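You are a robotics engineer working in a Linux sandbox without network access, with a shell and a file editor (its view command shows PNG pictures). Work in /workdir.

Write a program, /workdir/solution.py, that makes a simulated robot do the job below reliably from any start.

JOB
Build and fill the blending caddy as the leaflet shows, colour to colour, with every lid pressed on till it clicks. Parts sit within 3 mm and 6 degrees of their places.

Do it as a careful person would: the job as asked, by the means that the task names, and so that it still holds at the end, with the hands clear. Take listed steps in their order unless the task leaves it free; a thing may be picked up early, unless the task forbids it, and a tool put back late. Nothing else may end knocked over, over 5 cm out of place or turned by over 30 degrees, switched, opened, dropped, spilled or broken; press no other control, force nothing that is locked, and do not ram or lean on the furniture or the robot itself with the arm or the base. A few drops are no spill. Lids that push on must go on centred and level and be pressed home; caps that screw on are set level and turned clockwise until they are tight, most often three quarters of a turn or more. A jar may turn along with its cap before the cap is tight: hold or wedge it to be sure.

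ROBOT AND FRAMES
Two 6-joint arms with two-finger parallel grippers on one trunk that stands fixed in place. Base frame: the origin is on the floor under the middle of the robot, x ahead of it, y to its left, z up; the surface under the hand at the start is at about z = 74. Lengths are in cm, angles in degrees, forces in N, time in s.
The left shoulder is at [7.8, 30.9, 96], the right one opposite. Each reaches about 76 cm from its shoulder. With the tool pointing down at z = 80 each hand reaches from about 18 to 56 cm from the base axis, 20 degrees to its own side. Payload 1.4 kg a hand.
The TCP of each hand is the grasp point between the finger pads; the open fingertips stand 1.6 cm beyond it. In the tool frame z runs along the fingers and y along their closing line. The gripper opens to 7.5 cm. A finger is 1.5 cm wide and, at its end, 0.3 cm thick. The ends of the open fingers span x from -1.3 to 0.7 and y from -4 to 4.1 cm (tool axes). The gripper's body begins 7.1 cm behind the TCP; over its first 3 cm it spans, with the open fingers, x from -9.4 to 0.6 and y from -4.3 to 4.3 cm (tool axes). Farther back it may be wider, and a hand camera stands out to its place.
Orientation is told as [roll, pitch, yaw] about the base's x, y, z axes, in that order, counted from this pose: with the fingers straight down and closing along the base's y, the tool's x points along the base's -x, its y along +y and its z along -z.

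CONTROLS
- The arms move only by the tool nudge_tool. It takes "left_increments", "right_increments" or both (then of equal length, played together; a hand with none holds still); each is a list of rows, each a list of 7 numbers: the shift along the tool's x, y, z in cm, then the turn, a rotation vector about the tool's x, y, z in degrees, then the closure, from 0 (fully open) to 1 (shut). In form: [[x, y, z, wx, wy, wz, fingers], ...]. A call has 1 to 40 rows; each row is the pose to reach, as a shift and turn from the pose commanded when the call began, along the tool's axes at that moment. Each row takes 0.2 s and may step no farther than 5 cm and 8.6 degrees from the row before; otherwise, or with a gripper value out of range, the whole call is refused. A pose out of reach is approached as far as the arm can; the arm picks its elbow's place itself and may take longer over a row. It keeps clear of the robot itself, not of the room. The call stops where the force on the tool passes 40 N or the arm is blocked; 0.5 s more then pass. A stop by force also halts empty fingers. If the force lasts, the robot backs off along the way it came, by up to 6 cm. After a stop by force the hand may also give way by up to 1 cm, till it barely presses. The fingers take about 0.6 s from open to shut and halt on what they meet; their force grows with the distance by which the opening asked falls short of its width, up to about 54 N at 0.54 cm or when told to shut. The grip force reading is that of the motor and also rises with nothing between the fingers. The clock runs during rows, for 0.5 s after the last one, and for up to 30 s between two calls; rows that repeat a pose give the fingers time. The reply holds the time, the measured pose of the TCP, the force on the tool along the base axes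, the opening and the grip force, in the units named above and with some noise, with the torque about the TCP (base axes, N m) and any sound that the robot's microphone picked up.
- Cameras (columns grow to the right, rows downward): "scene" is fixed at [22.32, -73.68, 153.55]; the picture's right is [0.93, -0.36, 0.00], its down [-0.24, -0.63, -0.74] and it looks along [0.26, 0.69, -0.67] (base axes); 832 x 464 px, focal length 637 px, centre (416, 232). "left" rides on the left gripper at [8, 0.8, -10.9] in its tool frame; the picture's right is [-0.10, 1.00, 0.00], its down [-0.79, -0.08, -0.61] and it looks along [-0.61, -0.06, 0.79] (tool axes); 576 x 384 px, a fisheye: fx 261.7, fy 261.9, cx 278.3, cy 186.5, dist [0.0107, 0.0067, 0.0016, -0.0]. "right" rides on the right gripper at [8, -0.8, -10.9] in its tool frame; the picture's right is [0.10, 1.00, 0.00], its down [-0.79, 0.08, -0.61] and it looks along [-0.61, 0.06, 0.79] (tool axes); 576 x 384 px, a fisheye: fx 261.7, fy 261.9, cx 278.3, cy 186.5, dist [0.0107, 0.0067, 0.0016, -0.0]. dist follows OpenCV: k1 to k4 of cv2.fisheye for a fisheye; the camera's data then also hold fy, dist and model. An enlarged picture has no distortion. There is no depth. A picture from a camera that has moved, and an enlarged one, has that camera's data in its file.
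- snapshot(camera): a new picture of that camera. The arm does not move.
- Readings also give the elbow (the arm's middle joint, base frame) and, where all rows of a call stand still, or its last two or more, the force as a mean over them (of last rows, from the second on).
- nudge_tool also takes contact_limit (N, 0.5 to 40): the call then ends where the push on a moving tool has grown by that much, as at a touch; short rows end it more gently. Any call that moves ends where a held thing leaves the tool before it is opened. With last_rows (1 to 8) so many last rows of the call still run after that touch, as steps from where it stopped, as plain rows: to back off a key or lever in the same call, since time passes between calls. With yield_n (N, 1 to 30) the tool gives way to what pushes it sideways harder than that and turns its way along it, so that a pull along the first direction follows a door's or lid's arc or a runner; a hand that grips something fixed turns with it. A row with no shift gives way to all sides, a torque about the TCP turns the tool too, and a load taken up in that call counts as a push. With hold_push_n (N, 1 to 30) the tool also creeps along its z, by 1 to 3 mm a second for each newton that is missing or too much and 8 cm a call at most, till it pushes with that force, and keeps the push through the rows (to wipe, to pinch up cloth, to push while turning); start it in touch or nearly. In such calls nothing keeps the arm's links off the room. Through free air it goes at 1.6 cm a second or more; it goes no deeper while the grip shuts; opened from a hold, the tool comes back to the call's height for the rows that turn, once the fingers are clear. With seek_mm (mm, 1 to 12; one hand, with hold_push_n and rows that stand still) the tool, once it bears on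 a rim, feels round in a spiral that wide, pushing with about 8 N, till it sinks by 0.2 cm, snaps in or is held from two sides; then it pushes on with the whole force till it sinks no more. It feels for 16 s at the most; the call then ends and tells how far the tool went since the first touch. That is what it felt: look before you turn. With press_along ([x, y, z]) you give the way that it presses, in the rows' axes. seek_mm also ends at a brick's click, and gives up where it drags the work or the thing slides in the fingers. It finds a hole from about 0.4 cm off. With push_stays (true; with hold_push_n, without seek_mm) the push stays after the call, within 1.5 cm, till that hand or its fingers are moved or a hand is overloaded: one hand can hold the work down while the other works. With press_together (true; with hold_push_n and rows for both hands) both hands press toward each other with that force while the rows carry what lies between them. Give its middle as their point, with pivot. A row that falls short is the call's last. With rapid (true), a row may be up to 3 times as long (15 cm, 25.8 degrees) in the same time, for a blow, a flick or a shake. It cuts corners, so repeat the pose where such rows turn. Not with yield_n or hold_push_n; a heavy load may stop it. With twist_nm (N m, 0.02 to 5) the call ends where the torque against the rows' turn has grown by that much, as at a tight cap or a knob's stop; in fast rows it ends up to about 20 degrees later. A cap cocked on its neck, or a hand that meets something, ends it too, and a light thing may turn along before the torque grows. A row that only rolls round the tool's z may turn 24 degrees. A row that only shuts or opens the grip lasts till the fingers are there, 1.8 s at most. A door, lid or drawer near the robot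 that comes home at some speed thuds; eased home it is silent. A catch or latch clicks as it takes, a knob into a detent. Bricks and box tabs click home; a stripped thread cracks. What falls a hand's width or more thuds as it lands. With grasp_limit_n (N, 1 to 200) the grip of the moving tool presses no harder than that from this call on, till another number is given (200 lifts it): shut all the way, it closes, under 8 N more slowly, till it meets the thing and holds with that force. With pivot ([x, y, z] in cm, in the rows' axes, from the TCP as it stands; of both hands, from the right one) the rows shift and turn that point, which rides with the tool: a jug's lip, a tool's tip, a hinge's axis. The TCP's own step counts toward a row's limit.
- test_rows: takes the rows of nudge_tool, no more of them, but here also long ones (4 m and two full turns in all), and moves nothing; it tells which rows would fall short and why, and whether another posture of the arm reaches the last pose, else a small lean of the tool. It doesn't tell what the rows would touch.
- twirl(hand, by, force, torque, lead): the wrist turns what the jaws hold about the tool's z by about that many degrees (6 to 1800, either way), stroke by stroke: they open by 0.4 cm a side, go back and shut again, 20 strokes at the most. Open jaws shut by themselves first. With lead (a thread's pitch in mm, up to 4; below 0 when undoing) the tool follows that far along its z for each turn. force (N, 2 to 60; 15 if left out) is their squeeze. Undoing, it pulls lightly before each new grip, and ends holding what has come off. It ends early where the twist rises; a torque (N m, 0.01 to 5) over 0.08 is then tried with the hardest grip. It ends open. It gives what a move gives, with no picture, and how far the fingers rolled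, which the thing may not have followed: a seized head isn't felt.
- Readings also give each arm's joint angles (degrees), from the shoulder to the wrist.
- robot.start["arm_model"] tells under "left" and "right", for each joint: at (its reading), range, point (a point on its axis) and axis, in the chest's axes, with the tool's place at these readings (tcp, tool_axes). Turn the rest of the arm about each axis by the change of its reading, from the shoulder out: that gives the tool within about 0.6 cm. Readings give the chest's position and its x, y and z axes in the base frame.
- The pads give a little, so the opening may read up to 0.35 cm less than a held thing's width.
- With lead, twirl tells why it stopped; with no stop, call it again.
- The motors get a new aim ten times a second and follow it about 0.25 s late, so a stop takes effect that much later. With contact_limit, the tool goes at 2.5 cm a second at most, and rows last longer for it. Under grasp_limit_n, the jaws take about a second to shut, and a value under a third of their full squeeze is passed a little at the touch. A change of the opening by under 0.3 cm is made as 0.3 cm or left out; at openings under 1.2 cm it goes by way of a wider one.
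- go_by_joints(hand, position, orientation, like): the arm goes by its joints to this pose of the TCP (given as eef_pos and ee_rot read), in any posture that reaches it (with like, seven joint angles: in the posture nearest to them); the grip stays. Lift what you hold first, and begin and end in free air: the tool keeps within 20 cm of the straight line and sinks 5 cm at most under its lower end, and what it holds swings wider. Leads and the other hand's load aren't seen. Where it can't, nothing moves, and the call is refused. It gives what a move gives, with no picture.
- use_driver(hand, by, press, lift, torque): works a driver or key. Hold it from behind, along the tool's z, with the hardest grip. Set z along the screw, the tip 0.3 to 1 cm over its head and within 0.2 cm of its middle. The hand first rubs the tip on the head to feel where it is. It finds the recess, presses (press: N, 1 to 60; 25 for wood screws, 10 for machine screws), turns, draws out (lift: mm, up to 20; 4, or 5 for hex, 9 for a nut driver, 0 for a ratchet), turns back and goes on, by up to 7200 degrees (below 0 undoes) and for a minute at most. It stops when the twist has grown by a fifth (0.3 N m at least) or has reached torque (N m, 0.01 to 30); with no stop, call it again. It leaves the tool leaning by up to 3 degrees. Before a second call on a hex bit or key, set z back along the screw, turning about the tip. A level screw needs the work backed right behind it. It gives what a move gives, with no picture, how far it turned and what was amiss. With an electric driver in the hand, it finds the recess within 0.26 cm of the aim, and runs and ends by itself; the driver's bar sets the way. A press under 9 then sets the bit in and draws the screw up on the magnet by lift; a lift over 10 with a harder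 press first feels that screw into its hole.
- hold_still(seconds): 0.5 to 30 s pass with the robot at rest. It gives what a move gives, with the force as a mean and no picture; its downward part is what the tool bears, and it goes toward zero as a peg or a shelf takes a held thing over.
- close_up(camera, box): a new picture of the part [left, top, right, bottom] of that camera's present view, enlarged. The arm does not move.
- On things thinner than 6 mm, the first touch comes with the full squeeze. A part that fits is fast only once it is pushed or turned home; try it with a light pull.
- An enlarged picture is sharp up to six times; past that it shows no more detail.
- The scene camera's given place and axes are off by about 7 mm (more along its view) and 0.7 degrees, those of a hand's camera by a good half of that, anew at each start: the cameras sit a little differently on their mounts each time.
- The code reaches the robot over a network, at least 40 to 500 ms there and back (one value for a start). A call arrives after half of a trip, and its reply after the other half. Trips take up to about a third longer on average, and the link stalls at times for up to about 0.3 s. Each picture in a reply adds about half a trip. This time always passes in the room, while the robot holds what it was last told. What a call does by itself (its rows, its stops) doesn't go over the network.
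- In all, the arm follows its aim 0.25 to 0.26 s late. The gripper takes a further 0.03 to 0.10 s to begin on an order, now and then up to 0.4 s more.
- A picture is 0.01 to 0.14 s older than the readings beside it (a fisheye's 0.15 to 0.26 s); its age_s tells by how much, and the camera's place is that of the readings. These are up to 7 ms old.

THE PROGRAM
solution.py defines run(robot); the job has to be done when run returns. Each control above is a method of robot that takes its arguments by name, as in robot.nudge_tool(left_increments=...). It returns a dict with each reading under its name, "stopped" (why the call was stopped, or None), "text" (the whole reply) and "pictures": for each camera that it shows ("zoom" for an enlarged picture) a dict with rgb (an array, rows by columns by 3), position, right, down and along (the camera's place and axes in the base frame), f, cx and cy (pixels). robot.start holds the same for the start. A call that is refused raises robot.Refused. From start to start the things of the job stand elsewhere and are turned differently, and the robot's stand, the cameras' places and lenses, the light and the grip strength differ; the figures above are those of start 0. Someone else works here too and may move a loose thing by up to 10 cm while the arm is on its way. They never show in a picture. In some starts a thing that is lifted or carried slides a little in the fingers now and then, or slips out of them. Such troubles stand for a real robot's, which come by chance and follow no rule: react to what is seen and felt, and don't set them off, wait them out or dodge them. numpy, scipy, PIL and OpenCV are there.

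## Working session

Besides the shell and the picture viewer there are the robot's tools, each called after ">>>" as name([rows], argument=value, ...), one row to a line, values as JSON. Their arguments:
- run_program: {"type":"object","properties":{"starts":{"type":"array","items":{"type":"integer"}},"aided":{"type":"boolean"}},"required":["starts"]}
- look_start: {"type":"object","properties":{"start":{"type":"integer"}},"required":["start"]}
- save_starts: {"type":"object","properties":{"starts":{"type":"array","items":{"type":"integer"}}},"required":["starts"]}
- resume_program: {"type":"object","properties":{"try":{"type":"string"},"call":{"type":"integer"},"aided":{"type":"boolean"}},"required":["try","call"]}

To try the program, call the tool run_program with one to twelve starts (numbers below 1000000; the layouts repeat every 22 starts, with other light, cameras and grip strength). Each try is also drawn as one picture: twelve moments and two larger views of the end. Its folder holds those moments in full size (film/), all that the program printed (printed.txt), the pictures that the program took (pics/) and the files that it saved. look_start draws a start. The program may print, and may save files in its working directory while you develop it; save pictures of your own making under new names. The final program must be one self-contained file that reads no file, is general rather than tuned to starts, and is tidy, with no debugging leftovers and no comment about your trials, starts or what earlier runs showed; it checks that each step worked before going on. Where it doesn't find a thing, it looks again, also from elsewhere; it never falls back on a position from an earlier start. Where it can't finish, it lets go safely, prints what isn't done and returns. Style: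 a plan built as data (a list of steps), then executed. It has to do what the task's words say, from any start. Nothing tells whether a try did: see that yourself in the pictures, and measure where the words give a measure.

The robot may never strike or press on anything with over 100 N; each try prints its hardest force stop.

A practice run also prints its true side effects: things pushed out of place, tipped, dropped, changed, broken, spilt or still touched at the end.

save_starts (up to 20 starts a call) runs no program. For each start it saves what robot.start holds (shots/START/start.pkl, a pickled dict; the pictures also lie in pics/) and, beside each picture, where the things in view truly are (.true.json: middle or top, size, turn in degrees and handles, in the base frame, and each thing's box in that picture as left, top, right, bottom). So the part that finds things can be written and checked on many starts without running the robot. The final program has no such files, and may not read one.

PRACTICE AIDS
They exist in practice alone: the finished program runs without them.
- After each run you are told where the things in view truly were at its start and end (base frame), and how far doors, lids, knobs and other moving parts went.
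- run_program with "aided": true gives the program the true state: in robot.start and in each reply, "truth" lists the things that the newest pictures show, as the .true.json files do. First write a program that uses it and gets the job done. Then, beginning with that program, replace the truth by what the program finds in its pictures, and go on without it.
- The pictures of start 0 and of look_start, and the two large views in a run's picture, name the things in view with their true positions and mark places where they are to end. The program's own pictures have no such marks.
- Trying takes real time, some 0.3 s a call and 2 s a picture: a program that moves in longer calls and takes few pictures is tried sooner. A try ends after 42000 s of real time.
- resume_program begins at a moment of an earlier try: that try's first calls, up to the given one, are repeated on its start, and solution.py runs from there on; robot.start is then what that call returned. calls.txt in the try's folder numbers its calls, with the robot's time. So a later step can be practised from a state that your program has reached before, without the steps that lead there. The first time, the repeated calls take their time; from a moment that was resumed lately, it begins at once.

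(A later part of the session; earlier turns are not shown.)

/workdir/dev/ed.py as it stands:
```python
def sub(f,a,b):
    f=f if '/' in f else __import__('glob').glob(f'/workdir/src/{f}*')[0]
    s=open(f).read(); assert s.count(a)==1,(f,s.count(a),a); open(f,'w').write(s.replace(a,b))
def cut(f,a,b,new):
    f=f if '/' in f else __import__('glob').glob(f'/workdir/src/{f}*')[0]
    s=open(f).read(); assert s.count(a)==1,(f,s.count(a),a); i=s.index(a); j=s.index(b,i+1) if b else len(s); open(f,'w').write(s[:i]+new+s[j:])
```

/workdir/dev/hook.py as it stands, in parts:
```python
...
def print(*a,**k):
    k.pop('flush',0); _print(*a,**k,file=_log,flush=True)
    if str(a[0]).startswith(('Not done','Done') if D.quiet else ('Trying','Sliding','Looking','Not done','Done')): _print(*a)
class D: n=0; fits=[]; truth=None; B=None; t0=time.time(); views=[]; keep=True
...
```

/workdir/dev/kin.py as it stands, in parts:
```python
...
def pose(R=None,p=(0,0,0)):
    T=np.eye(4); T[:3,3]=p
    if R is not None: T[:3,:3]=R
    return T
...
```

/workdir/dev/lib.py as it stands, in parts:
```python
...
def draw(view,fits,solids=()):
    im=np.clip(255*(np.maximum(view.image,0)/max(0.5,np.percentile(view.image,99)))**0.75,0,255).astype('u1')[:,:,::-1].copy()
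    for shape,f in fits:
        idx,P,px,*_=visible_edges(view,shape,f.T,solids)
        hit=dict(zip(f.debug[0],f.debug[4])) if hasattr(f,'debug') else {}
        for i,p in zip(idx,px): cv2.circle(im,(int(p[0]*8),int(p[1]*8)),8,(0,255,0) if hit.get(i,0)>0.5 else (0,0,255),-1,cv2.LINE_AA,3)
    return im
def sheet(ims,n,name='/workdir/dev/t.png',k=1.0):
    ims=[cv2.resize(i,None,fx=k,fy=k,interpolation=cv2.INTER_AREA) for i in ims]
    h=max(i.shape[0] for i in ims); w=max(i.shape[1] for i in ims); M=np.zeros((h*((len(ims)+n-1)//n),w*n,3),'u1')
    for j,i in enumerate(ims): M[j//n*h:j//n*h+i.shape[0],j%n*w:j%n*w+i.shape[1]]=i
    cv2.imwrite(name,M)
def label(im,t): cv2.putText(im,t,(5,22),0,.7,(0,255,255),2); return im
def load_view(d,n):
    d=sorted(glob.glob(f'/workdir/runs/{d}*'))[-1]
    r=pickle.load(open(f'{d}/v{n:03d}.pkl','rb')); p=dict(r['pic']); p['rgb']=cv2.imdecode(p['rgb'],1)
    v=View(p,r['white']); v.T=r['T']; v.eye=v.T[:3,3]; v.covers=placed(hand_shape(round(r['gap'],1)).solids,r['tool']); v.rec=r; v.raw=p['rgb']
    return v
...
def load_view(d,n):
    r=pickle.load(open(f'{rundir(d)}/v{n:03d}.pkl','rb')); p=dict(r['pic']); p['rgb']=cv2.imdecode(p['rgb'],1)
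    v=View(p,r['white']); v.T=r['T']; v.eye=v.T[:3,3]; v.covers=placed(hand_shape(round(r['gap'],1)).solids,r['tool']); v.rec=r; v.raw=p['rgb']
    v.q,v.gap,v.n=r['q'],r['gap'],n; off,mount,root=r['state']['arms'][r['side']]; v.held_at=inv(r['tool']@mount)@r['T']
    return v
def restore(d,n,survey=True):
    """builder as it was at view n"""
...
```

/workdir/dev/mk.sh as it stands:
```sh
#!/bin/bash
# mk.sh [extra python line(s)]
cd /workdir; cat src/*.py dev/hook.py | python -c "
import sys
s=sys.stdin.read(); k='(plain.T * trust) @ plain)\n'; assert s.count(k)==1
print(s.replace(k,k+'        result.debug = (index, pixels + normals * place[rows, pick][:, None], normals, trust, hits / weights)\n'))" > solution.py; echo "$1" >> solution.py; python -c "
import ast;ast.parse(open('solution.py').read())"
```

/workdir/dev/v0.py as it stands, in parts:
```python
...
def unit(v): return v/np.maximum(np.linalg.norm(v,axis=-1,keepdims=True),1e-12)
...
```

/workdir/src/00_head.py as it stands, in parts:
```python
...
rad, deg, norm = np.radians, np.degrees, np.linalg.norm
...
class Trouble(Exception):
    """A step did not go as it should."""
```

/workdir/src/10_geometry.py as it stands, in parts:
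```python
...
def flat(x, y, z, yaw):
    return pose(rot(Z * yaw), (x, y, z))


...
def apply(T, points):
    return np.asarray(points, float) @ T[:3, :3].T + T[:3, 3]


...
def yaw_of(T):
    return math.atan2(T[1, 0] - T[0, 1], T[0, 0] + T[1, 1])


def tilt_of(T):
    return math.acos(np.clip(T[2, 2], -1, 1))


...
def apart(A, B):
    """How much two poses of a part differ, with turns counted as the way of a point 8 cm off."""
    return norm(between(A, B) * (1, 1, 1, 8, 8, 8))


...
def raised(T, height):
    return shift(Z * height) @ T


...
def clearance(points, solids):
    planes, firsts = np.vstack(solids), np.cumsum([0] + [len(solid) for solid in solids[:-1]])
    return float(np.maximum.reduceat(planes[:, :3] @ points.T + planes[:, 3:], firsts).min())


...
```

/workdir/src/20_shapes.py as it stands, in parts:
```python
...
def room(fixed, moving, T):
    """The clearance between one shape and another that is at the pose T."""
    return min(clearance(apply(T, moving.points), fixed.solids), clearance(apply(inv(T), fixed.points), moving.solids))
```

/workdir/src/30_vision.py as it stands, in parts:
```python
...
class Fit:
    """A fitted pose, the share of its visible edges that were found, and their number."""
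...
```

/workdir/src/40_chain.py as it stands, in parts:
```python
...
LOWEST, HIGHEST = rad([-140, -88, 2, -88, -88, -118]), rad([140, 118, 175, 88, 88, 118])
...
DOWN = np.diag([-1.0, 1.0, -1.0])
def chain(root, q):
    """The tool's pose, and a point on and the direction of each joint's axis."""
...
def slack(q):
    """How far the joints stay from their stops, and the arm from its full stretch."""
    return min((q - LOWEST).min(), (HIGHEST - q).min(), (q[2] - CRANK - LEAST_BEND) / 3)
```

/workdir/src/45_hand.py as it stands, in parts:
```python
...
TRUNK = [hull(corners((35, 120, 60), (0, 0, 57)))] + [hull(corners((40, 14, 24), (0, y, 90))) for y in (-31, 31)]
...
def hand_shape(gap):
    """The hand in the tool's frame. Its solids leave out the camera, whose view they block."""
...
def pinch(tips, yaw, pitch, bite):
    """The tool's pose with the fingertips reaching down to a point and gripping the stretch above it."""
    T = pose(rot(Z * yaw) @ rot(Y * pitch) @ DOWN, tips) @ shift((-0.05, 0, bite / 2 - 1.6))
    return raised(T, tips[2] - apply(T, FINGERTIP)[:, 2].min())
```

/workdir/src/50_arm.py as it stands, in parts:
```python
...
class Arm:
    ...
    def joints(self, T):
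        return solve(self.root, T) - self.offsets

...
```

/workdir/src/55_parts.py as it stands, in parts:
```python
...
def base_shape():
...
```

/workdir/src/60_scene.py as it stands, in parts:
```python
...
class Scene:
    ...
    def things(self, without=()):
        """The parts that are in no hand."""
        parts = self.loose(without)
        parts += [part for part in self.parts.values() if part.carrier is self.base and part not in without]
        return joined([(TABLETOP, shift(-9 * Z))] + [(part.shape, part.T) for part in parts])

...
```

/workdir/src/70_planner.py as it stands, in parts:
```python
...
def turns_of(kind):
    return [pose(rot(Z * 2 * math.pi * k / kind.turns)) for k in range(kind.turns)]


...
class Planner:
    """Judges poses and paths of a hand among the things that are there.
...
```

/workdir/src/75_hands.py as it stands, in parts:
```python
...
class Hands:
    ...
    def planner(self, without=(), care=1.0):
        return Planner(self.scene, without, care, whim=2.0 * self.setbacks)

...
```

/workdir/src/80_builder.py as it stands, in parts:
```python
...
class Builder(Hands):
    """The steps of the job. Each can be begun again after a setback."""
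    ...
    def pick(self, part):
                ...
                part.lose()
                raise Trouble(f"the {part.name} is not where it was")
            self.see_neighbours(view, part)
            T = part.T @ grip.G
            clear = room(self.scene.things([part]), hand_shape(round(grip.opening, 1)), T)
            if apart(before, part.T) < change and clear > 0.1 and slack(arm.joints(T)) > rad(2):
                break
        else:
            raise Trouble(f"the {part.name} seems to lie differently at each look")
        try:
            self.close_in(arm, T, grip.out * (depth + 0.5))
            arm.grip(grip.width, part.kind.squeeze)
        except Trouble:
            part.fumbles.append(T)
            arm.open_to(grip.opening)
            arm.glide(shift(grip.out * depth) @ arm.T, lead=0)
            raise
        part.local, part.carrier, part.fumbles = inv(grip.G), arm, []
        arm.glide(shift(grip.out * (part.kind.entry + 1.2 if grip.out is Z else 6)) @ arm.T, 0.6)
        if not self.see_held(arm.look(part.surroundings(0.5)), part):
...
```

```bash
cd /workdir/dev && cat ../runs/048_start107/printed.txt; cat ../runs/056_start94/printed.txt; grep -n "TABLE *=" ../src/*.py; cat > t18.py <<'EOF'
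from lib import *
B,v=restore('058_start129',14); part=B.scene.parts['orange cube']; print('root',B.arms[0].root,'offsets',deg(B.arms[0].offsets)); print(part.T)
for k,p in B.scene.parts.items():
    if p.local is not None and norm(p.middle-part.middle)<16: print(k,p.T[:3,3])
arm=B.arms[0]
for pos,yaw in (((22.08,32.55,74.02),None),((22.8,33.0,74.0),-53),((22.5,33.0,73.6),-53),((23.2,33.0,74.0),-53)):
    T=part.T if yaw is None else flat(*pos,rad(yaw)); 
    pl=B.planner([part]); print('--',T[:3,3],deg(yaw_of(T)))
    for turn in turns_of(part.kind):
        hold=part.kind.pinches[0]; across=(T@turn)[:3,:3]@hold.across; ahead=unit(np.cross(across,Z))
        frame=pose(np.c_[ahead,across,np.cross(ahead,across)],apply(T@turn,hold.middle))
        row=[]
        for pitch in range(-60,61,5):
            U=frame@pinch(Z*(-hold.bite/2),0,rad(pitch),hold.bite); q=arm.joints(U); q2=arm.joints(raised(U,3.1))
            sl=deg(min(slack(q),slack(q2))); 
            if sl<-3: continue
            tr=min(clearance(apply(chain(arm.root,x)[0],hand_shape(4.2).points),TRUNK) for x in (q,q2))
            row.append(f'{pitch}: sl{sl:.0f}(j{np.argmin(np.minimum(q-LOWEST,HIGHEST-q))}) tr{tr:.1f} g{room(pl.ground,hand_shape(4.2),U):.1f} t{room(pl.things,hand_shape(4.2),U):.1f}')
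        print('ahead %.0f'%deg(math.atan2(ahead[1],ahead[0])),' | '.join(row))
EOF
python t18.py
```

```text
Done: the caddy is built and filled.
Done: the caddy is built and filled.
../src/00_head.py:21:TABLE = 74.0
root [ 6.01 30.   95.99] offsets [-0.494 -0.057  0.654 -0.241  1.879 -1.051]
[[-0.58  -0.813  0.053 22.081]
 [ 0.812 -0.582 -0.034 32.546]
 [ 0.059  0.023  0.998 74.024]
 [ 0.     0.     0.     1.   ]]
pink cube [35.44  26.798 74.796]
orange cube [22.081 32.546 74.024]
purple cube [35.551 35.969 74.662]
orange lid [31.379 41.81  74.849]
yellow lid [26.623 19.383 74.721]
-- [22.081 32.546 74.024] 125.5753719846192
ahead 126 -15: sl1(j5) tr-3.6 g0.6 t5.6 | -10: sl7(j5) tr-3.6 g0.6 t5.5 | -5: sl12(j5) tr-3.8 g0.6 t5.6 | 0: sl13(j2) tr-4.2 g0.6 t5.6 | 5: sl13(j2) tr-4.6 g0.6 t5.5 | 10: sl12(j2) tr-5.0 g0.6 t5.7 | 15: sl12(j2) tr-5.4 g0.6 t5.8 | 20: sl13(j2) tr-5.9 g0.6 t6.1 | 25: sl15(j2) tr-6.2 g0.6 t6.2 | 30: sl17(j2) tr-6.9 g0.6 t6.2 | 35: sl19(j2) tr-7.1 g0.6 t6.2 | 40: sl21(j2) tr-7.3 g0.1 t6.1 | 45: sl24(j2) tr-7.5 g-0.9 t6.2 | 50: sl27(j2) tr-7.9 g-1.8 t6.2 | 55: sl30(j2) tr-9.1 g-2.8 t6.2 | 60: sl33(j2) tr-9.7 g-3.7 t5.3
ahead -144 45: sl-2(j2) tr-9.1 g-1.0 t4.6 | 50: sl1(j2) tr-9.3 g-2.0 t4.7 | 55: sl5(j2) tr-10.6 g-2.9 t4.9 | 60: sl9(j2) tr-11.1 g-3.8 t4.5
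ahead -54 -55: sl-2(j5) tr-7.5 g-0.4 t6.2 | -50: sl7(j5) tr-7.4 g0.6 t6.0 | -45: sl14(j2) tr-7.2 g0.6 t6.0 | -40: sl13(j2) tr-6.5 g0.6 t5.8 | -35: sl12(j2) tr-6.1 g0.6 t5.7 | -30: sl12(j2) tr-5.3 g0.6 t5.9 | -25: sl12(j2) tr-5.0 g0.6 t5.8 | -20: sl13(j2) tr-4.1 g0.6 t5.7 | -15: sl15(j2) tr-3.0 g0.6 t5.6 | -10: sl17(j2) tr-2.4 g0.6 t5.5 | -5: sl19(j2) tr-1.8 g0.6 t4.9 | 0: sl22(j2) tr-1.3 g0.6 t4.3 | 5: sl25(j2) tr-1.8 g0.6 t3.5 | 10: sl28(j2) tr-1.8 g0.6 t2.6 | 15: sl32(j2) tr-2.0 g0.6 t1.7 | 20: sl35(j2) tr-1.8 g0.5 t1.2 | 25: sl38(j2) tr-1.4 g0.4 t0.9 | 30: sl36(j2) tr-0.6 g0.2 t0.2 | 35: sl35(j3) tr0.2 g0.2 t-0.2 | 40: sl34(j3) tr0.5 g-0.3 t-0.6 | 45: sl31(j3) tr0.5 g-0.9 t-1.1 | 50: sl28(j3) tr0.5 g-1.8 t-1.5 | 55: sl23(j3) tr0.6 g-2.8 t-1.1 | 60: sl19(j3) tr0.6 g-3.7 t-1.1
ahead 36 -35: sl-2(j2) tr-8.0 g0.5 t5.3 | -30: sl1(j2) tr-6.7 g0.5 t5.6 | -25: sl5(j2) tr-5.7 g0.5 t5.8 | -20: sl9(j2) tr-4.6 g0.5 t6.1 | -15: sl13(j2) tr-4.9 g0.5 t5.8 | -10: sl17(j2) tr-5.4 g0.5 t5.3 | -5: sl22(j2) tr-5.1 g0.5 t4.6 | 0: sl26(j2) tr-5.5 g0.5 t4.0 | 5: sl31(j2) tr-5.1 g0.5 t3.4 | 10: sl35(j2) tr-5.1 g0.5 t2.5 | 15: sl37(j2) tr-4.2 g0.5 t1.7 | 20: sl36(j2) tr-3.2 g0.5 t0.9 | 25: sl34(j3) tr-2.2 g0.3 t0.2 | 30: sl33(j3) tr-1.1 g0.3 t-0.3 | 35: sl30(j3) tr-0.1 g0.0 t-0.6 | 40: sl25(j3) tr0.2 g-0.4 t-0.8 | 45: sl21(j3) tr0.2 g-1.0 t-1.3 | 50: sl17(j3) tr0.2 g-2.0 t-1.5 | 55: sl12(j3) tr0.2 g-2.9 t-1.5 | 60: sl8(j3) tr0.2 g-3.8 t-2.1
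-- [22.8 33.  74. ] -52.99999999999999
ahead -53 -55: sl0(j5) tr-7.2 g-0.4 t5.6 | -50: sl9(j5) tr-7.1 g0.6 t5.6 | -45: sl14(j2) tr-6.9 g0.6 t5.6 | -40: sl13(j2) tr-6.6 g0.6 t5.5 | -35: sl12(j2) tr-5.8 g0.6 t5.4 | -30: sl12(j2) tr-5.1 g0.6 t5.4 | -25: sl13(j2) tr-4.7 g0.6 t5.4 | -20: sl14(j2) tr-4.1 g0.6 t5.4 | -15: sl15(j2) tr-3.0 g0.6 t5.1 | -10: sl17(j2) tr-2.0 g0.4 t5.1 | -5: sl20(j2) tr-1.3 g0.3 t4.7 | 0: sl23(j2) tr-0.8 g0.3 t4.2 | 5: sl26(j2) tr-1.6 g0.3 t3.6 | 10: sl29(j2) tr-1.5 g0.3 t2.7 | 15: sl33(j2) tr-1.7 g0.3 t1.8 | 20: sl36(j2) tr-1.6 g0.3 t1.1 | 25: sl37(j2) tr-1.1 g0.2 t0.3 | 30: sl36(j2) tr-0.3 g0.1 t0.1 | 35: sl35(j3) tr0.5 g-0.0 t-0.2 | 40: sl33(j3) tr1.2 g-0.2 t-0.4 | 45: sl31(j3) tr1.2 g-0.8 t-0.9 | 50: sl27(j3) tr1.2 g-1.7 t-1.0 | 55: sl23(j3) tr1.2 g-2.7 t-0.5 | 60: sl19(j3) tr1.3 g-3.6 t-0.4
ahead 37 -30: sl1(j2) tr-6.9 g0.6 t5.9 | -25: sl5(j2) tr-5.7 g0.6 t6.2 | -20: sl9(j2) tr-5.1 g0.6 t6.1 | -15: sl13(j2) tr-5.6 g0.6 t5.6 | -10: sl17(j2) tr-5.7 g0.6 t5.1 | -5: sl22(j2) tr-5.8 g0.6 t4.5 | 0: sl26(j2) tr-5.4 g0.6 t3.9 | 5: sl31(j2) tr-5.7 g0.6 t3.3 | 10: sl36(j2) tr-4.8 g0.5 t2.7 | 15: sl37(j2) tr-3.9 g0.4 t1.9 | 20: sl35(j2) tr-3.0 g0.3 t1.2 | 25: sl34(j3) tr-2.0 g0.2 t0.3 | 30: sl32(j3) tr-1.0 g0.2 t-0.3 | 35: sl29(j3) tr0.0 g0.1 t-0.5 | 40: sl25(j3) tr0.8 g-0.2 t-0.7 | 45: sl20(j3) tr0.8 g-0.8 t-1.4 | 50: sl16(j3) tr0.8 g-1.7 t-1.5 | 55: sl11(j3) tr0.8 g-2.7 t-1.5 | 60: sl7(j3) tr0.8 g-3.6 t-2.1
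ahead 127 -15: sl0(j5) tr-3.3 g0.6 t5.1 | -10: sl6(j5) tr-3.1 g0.6 t5.2 | -5: sl11(j5) tr-3.4 g0.6 t5.3 | 0: sl14(j2) tr-3.8 g0.6 t5.3 | 5: sl13(j2) tr-4.2 g0.6 t5.3 | 10: sl12(j2) tr-4.7 g0.6 t5.2 | 15: sl13(j2) tr-5.2 g0.6 t5.6 | 20: sl13(j2) tr-5.5 g0.6 t5.7 | 25: sl15(j2) tr-6.1 g0.6 t5.7 | 30: sl16(j2) tr-6.5 g0.6 t5.7 | 35: sl19(j2) tr-6.7 g0.6 t5.7 | 40: sl21(j2) tr-6.9 g0.2 t5.7 | 45: sl24(j2) tr-7.4 g-0.8 t5.7 | 50: sl27(j2) tr-7.6 g-1.7 t5.7 | 55: sl30(j2) tr-8.9 g-2.7 t5.7 | 60: sl33(j2) tr-9.8 g-3.6 t5.4
ahead -143 50: sl-1(j2) tr-9.3 g-1.7 t4.3 | 55: sl2(j2) tr-10.2 g-2.7 t4.5 | 60: sl7(j2) tr-11.2 g-3.6 t4.6
-- [22.5 33.  73.6] -52.99999999999999
ahead -53 -55: sl-1(j5) tr-7.5 g-0.8 t5.8 | -50: sl8(j5) tr-7.4 g0.2 t5.8 | -45: sl14(j2) tr-7.2 g0.2 t5.8 | -40: sl12(j2) tr-7.0 g0.2 t5.7 | -35: sl11(j2) tr-6.1 g0.2 t5.4 | -30: sl11(j2) tr-5.5 g0.2 t5.4 | -25: sl12(j2) tr-5.0 g0.2 t5.5 | -20: sl13(j2) tr-4.5 g0.2 t5.4 | -15: sl14(j2) tr-3.4 g0.2 t5.3 | -10: sl16(j2) tr-2.4 g0.2 t5.2 | -5: sl19(j2) tr-1.6 g0.2 t4.8 | 0: sl22(j2) tr-1.1 g0.2 t4.2 | 5: sl25(j2) tr-1.6 g0.2 t3.2 | 10: sl28(j2) tr-1.8 g0.2 t2.3 | 15: sl32(j2) tr-1.9 g0.2 t1.5 | 20: sl35(j2) tr-1.8 g0.1 t0.9 | 25: sl37(j2) tr-1.4 g-0.0 t0.3 | 30: sl36(j2) tr-0.6 g-0.1 t0.2 | 35: sl35(j3) tr0.2 g-0.1 t-0.1 | 40: sl34(j3) tr0.9 g-0.4 t-0.6 | 45: sl32(j3) tr0.9 g-1.2 t-1.1 | 50: sl28(j3) tr0.9 g-2.1 t-0.8 | 55: sl24(j3) tr0.9 g-3.1 t-0.7 | 60: sl20(j3) tr1.0 g-4.0 t-0.3
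ahead 37 -30: sl-0(j2) tr-7.3 g0.2 t5.6 | -25: sl4(j2) tr-6.1 g0.2 t5.8 | -20: sl8(j2) tr-5.1 g0.2 t5.7 | -15: sl12(j2) tr-5.6 g0.2 t5.2 | -10: sl16(j2) tr-5.9 g0.2 t4.7 | -5: sl21(j2) tr-5.7 g0.2 t4.1 | 0: sl26(j2) tr-5.5 g0.2 t3.6 | 5: sl30(j2) tr-6.0 g0.2 t3.1 | 10: sl35(j2) tr-5.1 g0.2 t2.4 | 15: sl37(j2) tr-4.2 g0.2 t1.7 | 20: sl36(j2) tr-3.3 g0.2 t0.8 | 25: sl34(j3) tr-2.3 g0.0 t0.1 | 30: sl33(j3) tr-1.3 g-0.0 t-0.2 | 35: sl31(j3) tr-0.3 g-0.1 t-0.6 | 40: sl26(j3) tr0.5 g-0.4 t-0.9 | 45: sl21(j3) tr0.5 g-1.2 t-1.4 | 50: sl17(j3) tr0.5 g-2.1 t-1.5 | 55: sl12(j3) tr0.5 g-3.1 t-1.9 | 60: sl8(j3) tr0.5 g-4.0 t-2.5
ahead 127 -15: sl1(j5) tr-3.5 g0.2 t5.2 | -10: sl6(j5) tr-3.4 g0.2 t5.2 | -5: sl12(j5) tr-3.7 g0.2 t5.2 | 0: sl13(j2) tr-4.1 g0.2 t5.2 | 5: sl12(j2) tr-4.5 g0.2 t5.3 | 10: sl12(j2) tr-5.0 g0.2 t5.5 | 15: sl12(j2) tr-5.5 g0.2 t5.9 | 20: sl13(j2) tr-5.8 g0.2 t5.9 | 25: sl14(j2) tr-6.5 g0.2 t5.9 | 30: sl16(j2) tr-6.8 g0.2 t5.9 | 35: sl19(j2) tr-7.0 g0.2 t5.9 | 40: sl21(j2) tr-7.2 g-0.2 t6.0 | 45: sl24(j2) tr-7.7 g-1.2 t5.9 | 50: sl27(j2) tr-8.0 g-2.1 t5.9 | 55: sl30(j2) tr-9.2 g-3.1 t5.9 | 60: sl34(j2) tr-10.2 g-4.0 t5.0
ahead -143 50: sl-1(j2) tr-9.7 g-2.1 t4.6 | 55: sl3(j2) tr-10.5 g-3.1 t4.7 | 60: sl8(j2) tr-11.6 g-4.0 t4.3
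-- [23.2 33.  74. ] -52.99999999999999
ahead -53 -55: sl2(j5) tr-6.8 g-0.4 t5.3 | -50: sl11(j5) tr-6.7 g0.4 t5.4 | -45: sl14(j2) tr-6.5 g0.5 t5.3 | -40: sl13(j2) tr-6.3 g0.5 t5.2 | -35: sl13(j2) tr-5.4 g0.4 t5.2 | -30: sl13(j2) tr-5.1 g0.3 t5.2 | -25: sl13(j2) tr-4.3 g0.2 t5.2 | -20: sl14(j2) tr-3.9 g0.2 t5.1 | -15: sl16(j2) tr-3.0 g0.2 t4.9 | -10: sl18(j2) tr-2.0 g0.2 t4.9 | -5: sl21(j2) tr-1.1 g0.2 t4.7 | 0: sl24(j2) tr-0.6 g0.2 t4.0 | 5: sl27(j2) tr-1.6 g0.1 t3.4 | 10: sl30(j2) tr-1.5 g0.1 t2.6 | 15: sl33(j2) tr-1.4 g0.0 t1.8 | 20: sl37(j2) tr-1.5 g-0.0 t1.0 | 25: sl37(j2) tr-0.7 g-0.0 t0.3 | 30: sl36(j2) tr0.1 g0.0 t-0.0 | 35: sl34(j3) tr0.9 g-0.0 t-0.5 | 40: sl33(j3) tr1.6 g-0.2 t-0.5 | 45: sl31(j3) tr1.6 g-0.8 t-1.0 | 50: sl27(j3) tr1.6 g-1.7 t-0.9 | 55: sl22(j3) tr1.6 g-2.7 t-0.7 | 60: sl18(j3) tr1.7 g-3.6 t-0.4
ahead 37 -35: sl-2(j2) tr-7.1 g0.5 t5.6 | -30: sl1(j2) tr-6.9 g0.5 t5.9 | -25: sl5(j2) tr-5.7 g0.5 t6.1 | -20: sl10(j2) tr-5.1 g0.5 t5.8 | -15: sl14(j2) tr-5.6 g0.5 t5.4 | -10: sl18(j2) tr-5.4 g0.4 t5.0 | -5: sl23(j2) tr-5.6 g0.3 t4.5 | 0: sl27(j2) tr-5.4 g0.2 t3.8 | 5: sl32(j2) tr-5.3 g0.2 t3.3 | 10: sl37(j2) tr-4.4 g0.2 t2.7 | 15: sl37(j2) tr-3.5 g0.2 t1.9 | 20: sl35(j2) tr-2.6 g0.2 t1.1 | 25: sl34(j3) tr-1.6 g0.2 t0.3 | 30: sl32(j3) tr-0.6 g0.1 t-0.2 | 35: sl29(j3) tr0.4 g-0.0 t-0.6 | 40: sl24(j3) tr1.2 g-0.4 t-0.8 | 45: sl20(j3) tr1.2 g-0.8 t-1.4 | 50: sl15(j3) tr1.2 g-1.7 t-1.4 | 55: sl11(j3) tr1.2 g-2.7 t-1.5 | 60: sl6(j3) tr1.2 g-3.6 t-2.0
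ahead 127 -15: sl0(j5) tr-3.1 g0.2 t4.9 | -10: sl6(j5) tr-2.7 g0.3 t5.2 | -5: sl11(j5) tr-3.1 g0.3 t5.2 | 0: sl15(j2) tr-3.4 g0.3 t5.1 | 5: sl14(j2) tr-3.8 g0.2 t5.0 | 10: sl13(j2) tr-4.4 g0.2 t4.9 | 15: sl13(j2) tr-4.8 g0.2 t5.3 | 20: sl14(j2) tr-5.1 g0.2 t5.4 | 25: sl15(j2) tr-5.8 g0.2 t5.4 | 30: sl17(j2) tr-6.1 g0.3 t5.4 | 35: sl19(j2) tr-6.3 g0.4 t5.4 | 40: sl21(j2) tr-6.5 g0.2 t5.4 | 45: sl24(j2) tr-7.0 g-0.8 t5.4 | 50: sl27(j2) tr-7.5 g-1.7 t5.4 | 55: sl30(j2) tr-8.5 g-2.7 t5.4 | 60: sl33(j2) tr-9.7 g-3.6 t5.4
ahead -143 50: sl-2(j2) tr-9.3 g-1.7 t4.0 | 55: sl2(j2) tr-9.8 g-2.7 t4.2 | 60: sl6(j2) tr-11.2 g-3.6 t4.2
```

```bash
cd /workdir/dev && grep -l "lie differently" ../runs/0[45]*/printed.txt ../runs/0[345]*/log.txt; python - <<'EOF'
from ed import *
sub('80','''                break
        else:
            raise Trouble(f"the {part.name} seems to lie differently at each look")
''','''                break
            if apart(before, part.T) < 0.5:
                part.fumbles.append(T)
        else:
            raise Trouble(f"no sure grip on the {part.name} was found")
''')
EOF
cat > x19.txt <<'EOF'
_bg2=Planner.best_grip
def best_grip(self,*a,**k):
    D.grip=_bg2(self,*a,**k); D.before=a[1].T; return D.grip
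Planner.best_grip=best_grip
_sn=Builder.see_neighbours
def see_neighbours(self,view,part):
    _sn(self,view,part); g=D.grip; T=part.T@g.G
    print('   check',part.name,'apart %.2f'%apart(D.before,part.T),'clear %.2f'%room(self.scene.things([part]),hand_shape(round(g.opening,1)),T),'slack %.1f'%deg(slack(g.arm.joints(T))),'at',part.T[:3,3],'tilt %.0f'%deg(tilt_of(part.T)))
Builder.see_neighbours=see_neighbours
_pull=Planner.pull
def pull(self,*a):
    r=_pull(self,*a); print('   pull',r[2],'lean %.0f'%deg(tilt_of(r[1]@pose(DOWN)))); return r
Planner.pull=pull
EOF
./mk.sh "$(cat x19.txt)
PLAN[:]=PLAN[:2]+[PLAN[3]]
"
```

```text
../runs/045_start3/printed.txt
../runs/048_start109/printed.txt
../runs/048_start113/printed.txt
../runs/050_start92/printed.txt
../runs/057_start129/printed.txt
../runs/045_start3/log.txt
../runs/050_start92/log.txt
```

>>> run_program(starts=[129,107,19,41])

```text
start 129: the program ran to its end; ended at 332 s after 172 calls; force stops 0; side effects: none; picture: runs/059_start129/film.png
truly, at the start (base frame, cm): caddy base middle [43.1, 2.0, 75.0], turned -98.0 degrees; pink ink cube middle [35.7, 27.4, 75.9], turned 59.0 degrees; pink mini blender middle [46.2, -34.9, 80.0], turned -102.0 degrees; orange ink cube middle [22.8, 33.0, 75.0], turned -53.0 degrees; orange mini blender middle [49.1, -21.4, 80.0], turned -102.0 degrees; yellow ink cube middle [51.2, 35.0, 75.6], turned -94.0 degrees; yellow mini blender middle [45.2, -39.4, 80.0], turned -102.0 degrees; teal ink cube middle [38.7, 42.6, 75.9], turned -98.0 degrees; teal mini blender middle [48.1, -25.9, 80.0], turned -102.0 degrees; purple ink cube middle [35.8, 36.6, 75.9], turned 49.0 degrees; purple mini blender middle [47.1, -30.4, 80.0], turned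 -102.0 degrees; wooden upright middle [39.6, -22.6, 79.3], turned -102.0 degrees; wooden upright middle [37.1, -34.4, 79.3], turned -102.0 degrees; tool rail middle [30.2, -26.8, 76.2], turned -102.0 degrees; pink lid middle [49.4, 19.8, 75.4], turned 144.0 degrees; orange lid middle [31.8, 42.5, 75.4], turned -139.0 degrees
truly, at the end (base frame, cm): caddy base middle [30.7, 0.3, 75.0], turned -87.0 degrees; pink ink cube middle [35.7, 27.4, 75.9], turned 59.0 degrees; pink mini blender middle [46.2, -34.9, 80.0], turned -102.0 degrees; orange ink cube middle [27.6, 4.4, 76.4], turned -87.0 degrees; orange mini blender middle [49.1, -21.4, 80.0], turned -102.0 degrees; yellow ink cube middle [51.3, 35.0, 75.6], turned -94.0 degrees; yellow mini blender middle [45.2, -39.4, 80.0], turned -102.0 degrees; teal ink cube middle [38.7, 42.6, 75.9], turned -98.0 degrees; teal mini blender middle [48.1, -25.9, 80.0], turned -102.0 degrees; purple ink cube middle [35.8, 36.6, 75.9], turned 49.0 degrees; purple mini blender middle [47.1, -30.4, 80.0], turned -102.0 degrees; wooden upright middle [39.6, -22.6, 79.3], turned -102.0 degrees; wooden upright middle [37.1, -34.4, 79.3], turned -102.0 degrees; tool rail middle [30.2, -26.8, 76.2], turned -102.0 degrees; pink lid middle [49.4, 19.8, 75.4], turned 144.0 degrees; orange lid middle [31.8, 42.5, 75.4], turned -139.0 degrees
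Sliding the base: the base is not where it was.
Trying to set the orange ink cube in its pocket: no sure grip on the orange cube was found.
Trying to set the orange ink cube in its pocket: the orange cube lay where it could not be gripped.
Trying to set the orange ink cube in its pocket: stopped in row 6 (left hand): the force on the tool changed by as much as was asked; the commanded pose now lies on the row's line, as far along as the tool got.
Done: the caddy is built and filled.

start 107: the program ran to its end; ended at 177 s after 86 calls; force stops 0; side effects: none; picture: runs/059_start107/film.png
truly, at the start (base frame, cm): caddy base middle [43.1, 2.0, 75.0], turned -98.0 degrees; pink ink cube middle [35.7, 27.4, 75.9], turned 59.0 degrees; pink mini blender middle [46.2, -34.9, 80.0], turned -102.0 degrees; orange ink cube middle [22.8, 33.0, 75.0], turned -53.0 degrees; orange mini blender middle [49.1, -21.4, 80.0], turned -102.0 degrees; yellow ink cube middle [51.2, 35.0, 75.6], turned -94.0 degrees; yellow mini blender middle [45.2, -39.4, 80.0], turned -102.0 degrees; teal ink cube middle [38.7, 42.6, 75.9], turned -98.0 degrees; teal mini blender middle [48.1, -25.9, 80.0], turned -102.0 degrees; purple ink cube middle [35.8, 36.6, 75.9], turned 49.0 degrees; purple mini blender middle [47.1, -30.4, 80.0], turned -102.0 degrees; wooden upright middle [39.6, -22.6, 79.3], turned -102.0 degrees; wooden upright middle [37.1, -34.4, 79.3], turned -102.0 degrees; tool rail middle [30.2, -26.8, 76.2], turned -102.0 degrees; pink lid middle [49.4, 19.8, 75.4], turned 144.0 degrees; orange lid middle [31.8, 42.5, 75.4], turned -139.0 degrees
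truly, at the end (base frame, cm): caddy base middle [31.6, 1.1, 75.0], turned -89.0 degrees; pink ink cube middle [35.7, 27.4, 75.9], turned 59.0 degrees; pink mini blender middle [46.2, -34.9, 80.0], turned -102.0 degrees; orange ink cube middle [28.6, 5.3, 76.4], turned 2.0 degrees; orange mini blender middle [49.1, -21.4, 80.0], turned -102.0 degrees; yellow ink cube middle [51.2, 35.0, 75.6], turned -94.0 degrees; yellow mini blender middle [45.2, -39.4, 80.0], turned -102.0 degrees; teal ink cube middle [38.7, 42.6, 75.9], turned -98.0 degrees; teal mini blender middle [48.1, -25.9, 80.0], turned -102.0 degrees; purple ink cube middle [35.8, 36.6, 75.9], turned 49.0 degrees; purple mini blender middle [47.1, -30.4, 80.0], turned -102.0 degrees; wooden upright middle [39.6, -22.6, 79.3], turned -102.0 degrees; wooden upright middle [37.1, -34.4, 79.3], turned -102.0 degrees; tool rail middle [30.2, -26.8, 76.2], turned -102.0 degrees; pink lid middle [49.4, 19.8, 75.4], turned 144.0 degrees; orange lid middle [31.8, 42.5, 75.4], turned -139.0 degrees
Done: the caddy is built and filled.

start 19: the program ran to its end; ended at 275 s after 146 calls; force stops 0; side effects: none; picture: runs/059_start19/film.png
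truly, at the start (base frame, cm): caddy base middle [43.1, 2.0, 75.0], turned -98.0 degrees; pink ink cube middle [35.7, 27.4, 75.9], turned 59.0 degrees; pink mini blender middle [46.2, -34.9, 80.0], turned -102.0 degrees; orange ink cube middle [22.8, 33.0, 75.0], turned -53.0 degrees; orange mini blender middle [49.1, -21.4, 80.0], turned -102.0 degrees; yellow ink cube middle [51.2, 35.0, 75.6], turned -94.0 degrees; yellow mini blender middle [45.2, -39.4, 80.0], turned -102.0 degrees; teal ink cube middle [38.7, 42.6, 75.9], turned -98.0 degrees; teal mini blender middle [48.1, -25.9, 80.0], turned -102.0 degrees; purple ink cube middle [35.8, 36.6, 75.9], turned 49.0 degrees; purple mini blender middle [47.1, -30.4, 80.0], turned -102.0 degrees; wooden upright middle [39.6, -22.6, 79.3], turned -102.0 degrees; wooden upright middle [37.1, -34.4, 79.3], turned -102.0 degrees; tool rail middle [30.2, -26.8, 76.2], turned -102.0 degrees; pink lid middle [49.4, 19.8, 75.4], turned 144.0 degrees; orange lid middle [31.8, 42.5, 75.4], turned -139.0 degrees
truly, at the end (base frame, cm): caddy base middle [30.6, 1.3, 75.0], turned -86.0 degrees; pink ink cube middle [35.7, 27.4, 75.9], turned 59.0 degrees; pink mini blender middle [46.2, -34.9, 80.0], turned -102.0 degrees; orange ink cube middle [27.5, 5.3, 76.4], turned -86.0 degrees; orange mini blender middle [49.1, -21.4, 80.0], turned -102.0 degrees; yellow ink cube middle [51.2, 35.0, 75.6], turned -94.0 degrees; yellow mini blender middle [45.2, -39.4, 80.0], turned -102.0 degrees; teal ink cube middle [38.7, 42.6, 75.9], turned -98.0 degrees; teal mini blender middle [48.1, -25.9, 80.0], turned -102.0 degrees; purple ink cube middle [35.8, 36.6, 75.9], turned 49.0 degrees; purple mini blender middle [47.1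, -30.4, 80.0], turned -102.0 degrees; wooden upright middle [39.6, -22.6, 79.3], turned -102.0 degrees; wooden upright middle [37.1, -34.4, 79.3], turned -102.0 degrees; tool rail middle [30.2, -26.8, 76.2], turned -102.0 degrees; pink lid middle [49.4, 19.8, 75.4], turned 144.0 degrees; orange lid middle [31.8, 42.5, 75.4], turned -139.0 degrees
Sliding the base: the base is not where it was.
Trying to set the orange ink cube in its pocket: no sure grip on the orange cube was found.
Trying to set the orange ink cube in its pocket: the orange cube lay where it could not be gripped.
Done: the caddy is built and filled.

start 41: the program ran to its end; ended at 252 s after 111 calls; force stops 0; side effects: none; picture: runs/059_start41/film.png
truly, at the start (base frame, cm): caddy base middle [43.1, 2.0, 75.0], turned -98.0 degrees; pink ink cube middle [35.7, 27.4, 75.9], turned 59.0 degrees; pink mini blender middle [46.2, -34.9, 80.0], turned -102.0 degrees; orange ink cube middle [22.8, 33.0, 75.0], turned -53.0 degrees; orange mini blender middle [49.1, -21.4, 80.0], turned -102.0 degrees; yellow ink cube middle [51.2, 35.1, 75.6], turned -94.0 degrees; yellow mini blender middle [45.3, -39.4, 80.0], turned -102.0 degrees; teal ink cube middle [38.7, 42.6, 75.9], turned -98.0 degrees; teal mini blender middle [48.1, -25.9, 80.0], turned -102.0 degrees; purple ink cube middle [35.8, 36.6, 75.9], turned 49.0 degrees; purple mini blender middle [47.2, -30.4, 80.0], turned -102.0 degrees; wooden upright middle [39.6, -22.6, 79.3], turned -102.0 degrees; wooden upright middle [37.1, -34.4, 79.3], turned -102.0 degrees; tool rail middle [30.2, -26.8, 76.2], turned -102.0 degrees; pink lid middle [49.4, 19.8, 75.4], turned 144.0 degrees; orange lid middle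 [31.8, 42.5, 75.4], turned -139.0 degrees
truly, at the end (base frame, cm): caddy base middle [30.6, 1.1, 75.0], turned -85.0 degrees; pink ink cube middle [35.7, 27.4, 75.9], turned 59.0 degrees; pink mini blender middle [46.2, -34.9, 80.0], turned -102.0 degrees; orange ink cube middle [27.3, 5.1, 76.4], turned -86.0 degrees; orange mini blender middle [49.1, -21.4, 80.0], turned -102.0 degrees; yellow ink cube middle [51.3, 35.0, 75.6], turned -93.0 degrees; yellow mini blender middle [45.3, -39.4, 80.0], turned -102.0 degrees; teal ink cube middle [38.8, 42.6, 75.9], turned -98.0 degrees; teal mini blender middle [48.1, -25.9, 80.0], turned -102.0 degrees; purple ink cube middle [35.9, 36.6, 75.9], turned 49.0 degrees; purple mini blender middle [47.2, -30.4, 80.0], turned -102.0 degrees; wooden upright middle [39.6, -22.6, 79.3], turned -102.0 degrees; wooden upright middle [37.1, -34.4, 79.3], turned -102.0 degrees; tool rail middle [30.2, -26.8, 76.2], turned -102.0 degrees; pink lid middle [49.4, 19.8, 75.4], turned 144.0 degrees; orange lid middle [31.9, 42.5, 75.4], turned -139.0 degrees
Trying to set the orange ink cube in its pocket: no sure grip on the orange cube was found.
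Trying to set the orange ink cube in its pocket: the orange cube lay where it could not be gripped.
Done: the caddy is built and filled.
```

```bash
cd /workdir && cp bak/solution_056.py solution.py; for s in 129 19 41 107; do echo == $s; cut -c1-170 runs/059_start$s/log.txt | grep -v "held\|line \|caddy 0.[89]"; done
```

```text
== 129
drag  t=48 real=76 cpu=22
    v13 caddy 0.14/49 [0.0 0.0 0.0|0.0 0.0 0.0]
Sliding the base: the base is not where it was.
drag  t=87 real=99 cpu=24
   lower -0.27 of 0.00 [-0.4 -0.8 -2.7|-0.0 0.0 -0.5] F [-0.4  0.8  4.8]
pick orange cube t=134 real=141 cpu=25
   grip set 3.1 cpu 2.5 left pitch -36 width 3.3 open 4.2 cost 4.7 at [22.6  32.5  74.18] tilt 5
    v17 loose 1.00/178 [-4.6 -1.0 0.8|3.3 -0.5 -12.0]
   check orange cube apart 1.81 clear -0.57 slack 30.8 at [22.14 32.41 74.27] tilt 2
   grip set 2.7 cpu 1.4 left pitch -34 width 3.3 open 4.7 cost 4.4 at [22.14 32.41 74.27] tilt 2
    v18 loose 1.00/220 [2.3 0.1 0.2|0.3 -0.6 -0.5]
   check orange cube apart 0.26 clear -0.09 slack 35.0 at [22.37 32.42 74.28] tilt 1
   grip set 2.7 cpu 1.7 left pitch -34 width 3.3 open 4.7 cost 16.5 at [22.37 32.42 74.28] tilt 1
    v19 loose 1.00/220 [0.2 0.1 0.3|-0.1 -0.2 0.1]
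   check orange cube apart 0.04 clear -0.05 slack 35.0 at [22.39 32.43 74.31] tilt 1
   grip set 2.7 cpu 1.8 left pitch -35 width 3.3 open 4.7 cost 27.4 at [22.39 32.43 74.31] tilt 1
    v20 loose 1.00/220 [0.2 0.5 -0.2|0.1 0.1 0.2]
   check orange cube apart 0.07 clear -0.12 slack 34.9 at [22.41 32.49 74.3 ] tilt 1
Trying to set the orange ink cube in its pocket: no sure grip on the orange cube was found.
pick orange cube t=173 real=169 cpu=33
   grip set 3.0 cpu 1.7 left pitch -34 width 3.3 open 4.2 cost 41.6 at [22.41 32.49 74.3 ] tilt 1
draw_out orange cube t=173 real=171 cpu=35
   pull [0.87 4.92 0.  ] lean 40
    v21 loose 1.00/67 [-1.0 -0.3 0.1|0.0 -0.2 0.0]
   lower -0.00 of 0.00 [-1.9 1.3 -0.0|0.3 0.3 0.2] F [ 0.6 -1.2  1.2]
Trying to set the orange ink cube in its pocket: the orange cube lay where it could not be gripped.
search orange cube t=209 real=200 cpu=42
    v22 recognise orange cube 0.94/168 at [22.66 37.25 75.15] tilt 6 cpu 0.3 
pick orange cube t=216 real=204 cpu=43
   grip REGRIP set inf cpu 1.5 left pitch -41 width 3.3 open 4.7 cost 3.6 at [22.71 37.19 74.45] tilt 6
    v23 loose 1.00/220 [2.6 1.1 -1.8|4.7 4.9 -1.1]
   check orange cube apart 1.02 clear 0.14 slack 34.2 at [22.97 37.3  74.27] tilt 1
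   !play stopped in row 6 (left hand): the force on the tool changed by as much as was asked; the commanded pose now lies on the row's line, as far along as the tool got
Trying to set the orange ink cube in its pocket: stopped in row 6 (left hand): the force on the tool changed by as much as was asked; the commanded pose now lies on the r
pick orange cube t=240 real=221 cpu=44
   grip set 2.0 cpu 0.9 left pitch -19 width 3.3 open 4.2 cost 11.8 at [22.97 37.3  74.27] tilt 1
    v24 loose 0.91/193 [-0.6 0.3 -1.3|-3.0 -2.4 0.7]
   check orange cube apart 0.56 clear 2.66 slack 32.3 at [22.91 37.33 74.15] tilt 3
insert orange cube t=257 real=233 cpu=46
    v27 caddy 1.00/172 [0.1 0.2 0.8|0.1 0.1 -0.0]
    v28 caddy 1.00/198 [1.0 1.5 0.6|-0.2 -0.0 0.2]
   lower 0.46 of 0.60 [-0.2 1.3 4.6|0.5 0.3 0.1] F [-1.9  1.4  4.3]
   lower 0.40 of 0.60 [-0.0 1.8 4.0|0.7 -0.3 -0.1] F [-0.4 -2.4  6.6]
    v30 caddy 1.00/176 [0.1 0.0 -0.0|0.1 0.1 0.0]
   lower -0.16 of 0.60 [0.5 0.4 -1.6|0.3 0.1 0.1] F [-0.3 -3.2  7.8]
   v31 seated 0.99/221 [0.3 0.7 -0.1|0.9 0.1 0.0] 
Done: the caddy is built and filled.
END t=332 real=304 cpu=47
== 19
drag  t=46 real=76 cpu=22
    v15 caddy 0.12/55 [0.0 0.0 0.0|0.0 0.0 0.0]
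Sliding the base: the base is not where it was.
drag  t=86 real=99 cpu=24
   lower -0.31 of 0.00 [0.5 -0.1 -3.1|0.0 -0.1 0.2] F [ 0.  -0.2  5.9]
pick orange cube t=128 real=139 cpu=26
   grip set 2.6 cpu 2.3 left pitch -34 width 3.3 open 4.7 cost 4.7 at [22.5  32.94 74.11] tilt 3
    v19 loose 1.00/212 [-0.5 -4.5 1.8|1.6 -1.6 -7.6]
   check orange cube apart 1.21 clear 0.08 slack 34.9 at [22.45 32.49 74.28] tilt 1
   grip set 2.5 cpu 0.7 left pitch -34 width 3.3 open 4.7 cost 4.6 at [22.45 32.49 74.28] tilt 1
    v20 loose 1.00/220 [0.8 -1.3 0.5|-0.3 -0.2 -0.2]
   check orange cube apart 0.17 clear 0.03 slack 35.0 at [22.53 32.36 74.34] tilt 1
   grip set 2.6 cpu 0.8 left pitch -35 width 3.3 open 4.7 cost 42.6 at [22.53 32.36 74.34] tilt 1
    v21 loose 1.00/220 [-0.4 0.1 -0.0|0.0 0.1 -0.0]
   check orange cube apart 0.05 clear 0.08 slack 34.9 at [22.49 32.37 74.34] tilt 1
   grip set 2.6 cpu 0.9 left pitch -34 width 3.3 open 4.7 cost 80.5 at [22.49 32.37 74.34] tilt 1
    v22 loose 1.00/220 [0.2 -0.1 -0.0|-0.1 -0.2 0.0]
   check orange cube apart 0.04 clear 0.06 slack 34.9 at [22.51 32.36 74.33] tilt 1
Trying to set the orange ink cube in its pocket: no sure grip on the orange cube was found.
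pick orange cube t=157 real=160 cpu=31
   grip set 3.2 cpu 0.9 left pitch -35 width 3.3 open 4.7 cost 120.5 at [22.51 32.36 74.33] tilt 1
draw_out orange cube t=157 real=161 cpu=32
   pull [0.87 4.92 0.  ] lean 40
    v23 loose 1.00/57 [-0.9 1.1 -0.0|0.4 0.4 0.3]
   lower -0.07 of 0.00 [-0.4 0.7 -0.7|0.5 0.4 -0.0] F [-0.4 -0.4  3.8]
Trying to set the orange ink cube in its pocket: the orange cube lay where it could not be gripped.
search orange cube t=193 real=187 cpu=38
    v24 recognise orange cube 0.93/230 at [22.79 37.29 74.94] tilt 4 cpu 0.6 
pick orange cube t=199 real=192 cpu=40
   grip set 2.2 cpu 0.9 left pitch -20 width 3.3 open 3.9 cost 2.8 at [22.75 37.27 74.24] tilt 4
    v25 loose 1.00/183 [1.6 0.3 -0.6|2.0 -1.7 -0.1]
   check orange cube apart 0.41 clear 1.64 slack 35.3 at [22.9  37.3  74.18] tilt 2
insert orange cube t=220 real=207 cpu=41
    v28 caddy 1.00/175 [0.1 0.0 0.6|0.1 0.1 -0.0]
   lower 0.51 of 0.60 [-0.3 0.3 5.1|0.0 0.4 -0.1] F [-0.8  0.6  5.6]
   lower -0.09 of 0.60 [0.4 0.9 -0.9|0.4 0.1 0.2] F [ 1.4 -4.6  6.5]
   v31 seated 1.00/187 [0.5 0.4 -0.0|0.2 0.0 0.1] 
Done: the caddy is built and filled.
END t=274 real=257 cpu=42
== 41
drag  t=49 real=74 cpu=22
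   lower -0.29 of 0.00 [-0.5 0.5 -2.9|0.1 0.3 0.1] F [0.2 0.7 4.8]
pick orange cube t=115 real=127 cpu=23
   grip set 2.7 cpu 1.3 left pitch -35 width 3.3 open 4.2 cost 6.8 at [22.47 32.98 74.11] tilt 3
    v15 loose 1.00/212 [-0.5 -5.4 1.5|1.8 -0.8 -5.9]
   check orange cube apart 1.03 clear -0.35 slack 34.6 at [22.42 32.44 74.26] tilt 2
   grip set 2.5 cpu 1.4 left pitch -34 width 3.3 open 4.7 cost 4.6 at [22.42 32.44 74.26] tilt 2
    v16 loose 1.00/220 [0.6 -0.9 0.3|0.2 -0.6 -0.2]
   check orange cube apart 0.15 clear -0.14 slack 35.0 at [22.48 32.35 74.29] tilt 1
   grip set 2.5 cpu 1.8 left pitch -34 width 3.3 open 4.7 cost 16.6 at [22.48 32.35 74.29] tilt 1
    v17 loose 1.00/220 [-0.0 -0.0 -0.0|-0.1 0.1 0.0]
   check orange cube apart 0.01 clear -0.17 slack 34.9 at [22.47 32.35 74.29] tilt 1
   grip set 2.5 cpu 1.8 left pitch -34 width 3.3 open 4.7 cost 28.7 at [22.47 32.35 74.29] tilt 1
    v18 loose 1.00/220 [-0.1 0.0 0.1|0.0 -0.1 0.0]
   check orange cube apart 0.02 clear -0.16 slack 34.9 at [22.47 32.35 74.3 ] tilt 1
Trying to set the orange ink cube in its pocket: no sure grip on the orange cube was found.
pick orange cube t=148 real=151 cpu=30
   grip set 4.0 cpu 1.7 left pitch -34 width 3.3 open 3.9 cost 41.4 at [22.47 32.35 74.3 ] tilt 1
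draw_out orange cube t=148 real=153 cpu=32
   pull [0.87 4.92 0.  ] lean 40
    v19 recognise orange cube 0.83/208 at [22.27 32.34 74.95] tilt 1 cpu 2.4 
    v19 loose 0.80/200 [-2.1 -0.1 -0.9|1.0 -0.8 0.7]
   lower -0.08 of 0.00 [0.2 -0.1 -0.8|-0.2 0.1 -0.1] F [0.2 0.2 1.3]
Trying to set the orange ink cube in its pocket: the orange cube lay where it could not be gripped.
search orange cube t=191 real=185 cpu=41
    v20 recognise orange cube 0.93/216 at [23.26 36.82 74.93] tilt 3 cpu 0.3 
pick orange cube t=198 real=190 cpu=42
   grip set 1.4 cpu 0.8 left pitch -14 width 3.3 open 4.2 cost 3.0 at [23.23 36.81 74.23] tilt 3
    v21 loose 0.93/216 [1.0 -0.7 -1.4|1.2 -1.2 0.2]
   check orange cube apart 0.31 clear 2.55 slack 31.0 at [23.33 36.74 74.09] tilt 2
insert orange cube t=216 real=205 cpu=43
   lower -0.14 of 0.60 [0.2 0.3 -1.4|0.3 -0.0 -0.0] F [ 1.2 -2.5  7. ]
   v26 seated 0.99/219 [-0.4 0.4 -0.1|0.8 -0.7 -0.1] 
Done: the caddy is built and filled.
END t=252 real=234 cpu=44
== 107
drag  t=47 real=73 cpu=23
   lower -0.31 of 0.00 [0.4 -0.2 -3.1|-0.0 0.3 0.1] F [-0.6  1.   6.2]
pick orange cube t=117 real=130 cpu=25
   grip set 2.4 cpu 0.8 left pitch -31 width 3.3 open 3.9 cost 4.4 at [22.75 32.24 74.28] tilt 5
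    v15 loose 1.00/178 [-3.1 3.0 -0.1|4.4 -2.3 -8.4]
   check orange cube apart 1.43 clear 0.13 slack 35.9 at [22.44 32.54 74.27] tilt 1
insert orange cube t=136 real=143 cpu=26
    v17 caddy 1.00/417 [-1.1 1.7 -0.3|0.3 0.5 -0.0]
    v18 caddy 1.00/177 [-0.1 -0.1 0.3|0.0 0.0 -0.0]
    v19 caddy 1.00/112 [1.6 0.7 0.5|0.0 0.1 0.1]
   lower -0.02 of 0.60 [-0.8 -0.1 -0.2|0.1 0.6 0.2] F [ 5.4 -2.2  6.6]
   v20 seated 0.97/213 [-0.1 0.6 0.4|0.2 -0.3 0.4] 
Done: the caddy is built and filled.
END t=177 real=180 cpu=27
```

```bash
cd /workdir/dev && cat > t19.py <<'EOF'
from lib import *
ims=[]
for run,n in (('059_start129',13),('059_start19',15)):
    for k in (n,n+1,n+2):
        v=load_view(run,k); T=v.rec['state']['base']; print(run,k,v.rec['side'],T[:3,3],deg(yaw_of(T)),'eye',v.eye)
        ims.append(label(draw(v,[(base_shape(),Fit(T))]),f'{run} {k}'))
sheet(ims,3,k=0.8)
EOF
python t19.py
```

```text
059_start129 13 left [42.451  1.203 76.   ] -99.34259446795853 eye [31.717  4.064 91.795]
059_start129 14 left [42.451  1.203 76.   ] -99.34259446795853 eye [30.044  9.356 98.259]
059_start129 15 left [34.611  2.184 76.   ] -99.31066339912707 eye [23.876  5.168 91.81 ]
059_start19 15 left [42.418  1.059 76.   ] -99.52435597589103 eye [32.04   3.826 91.635]
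059_start19 16 left [42.418  1.059 76.   ] -99.52435597589103 eye [30.521  8.821 98.198]
059_start19 17 left [37.025 -0.977 76.   ] -98.59429897789863 eye [26.847  1.561 91.516]
```

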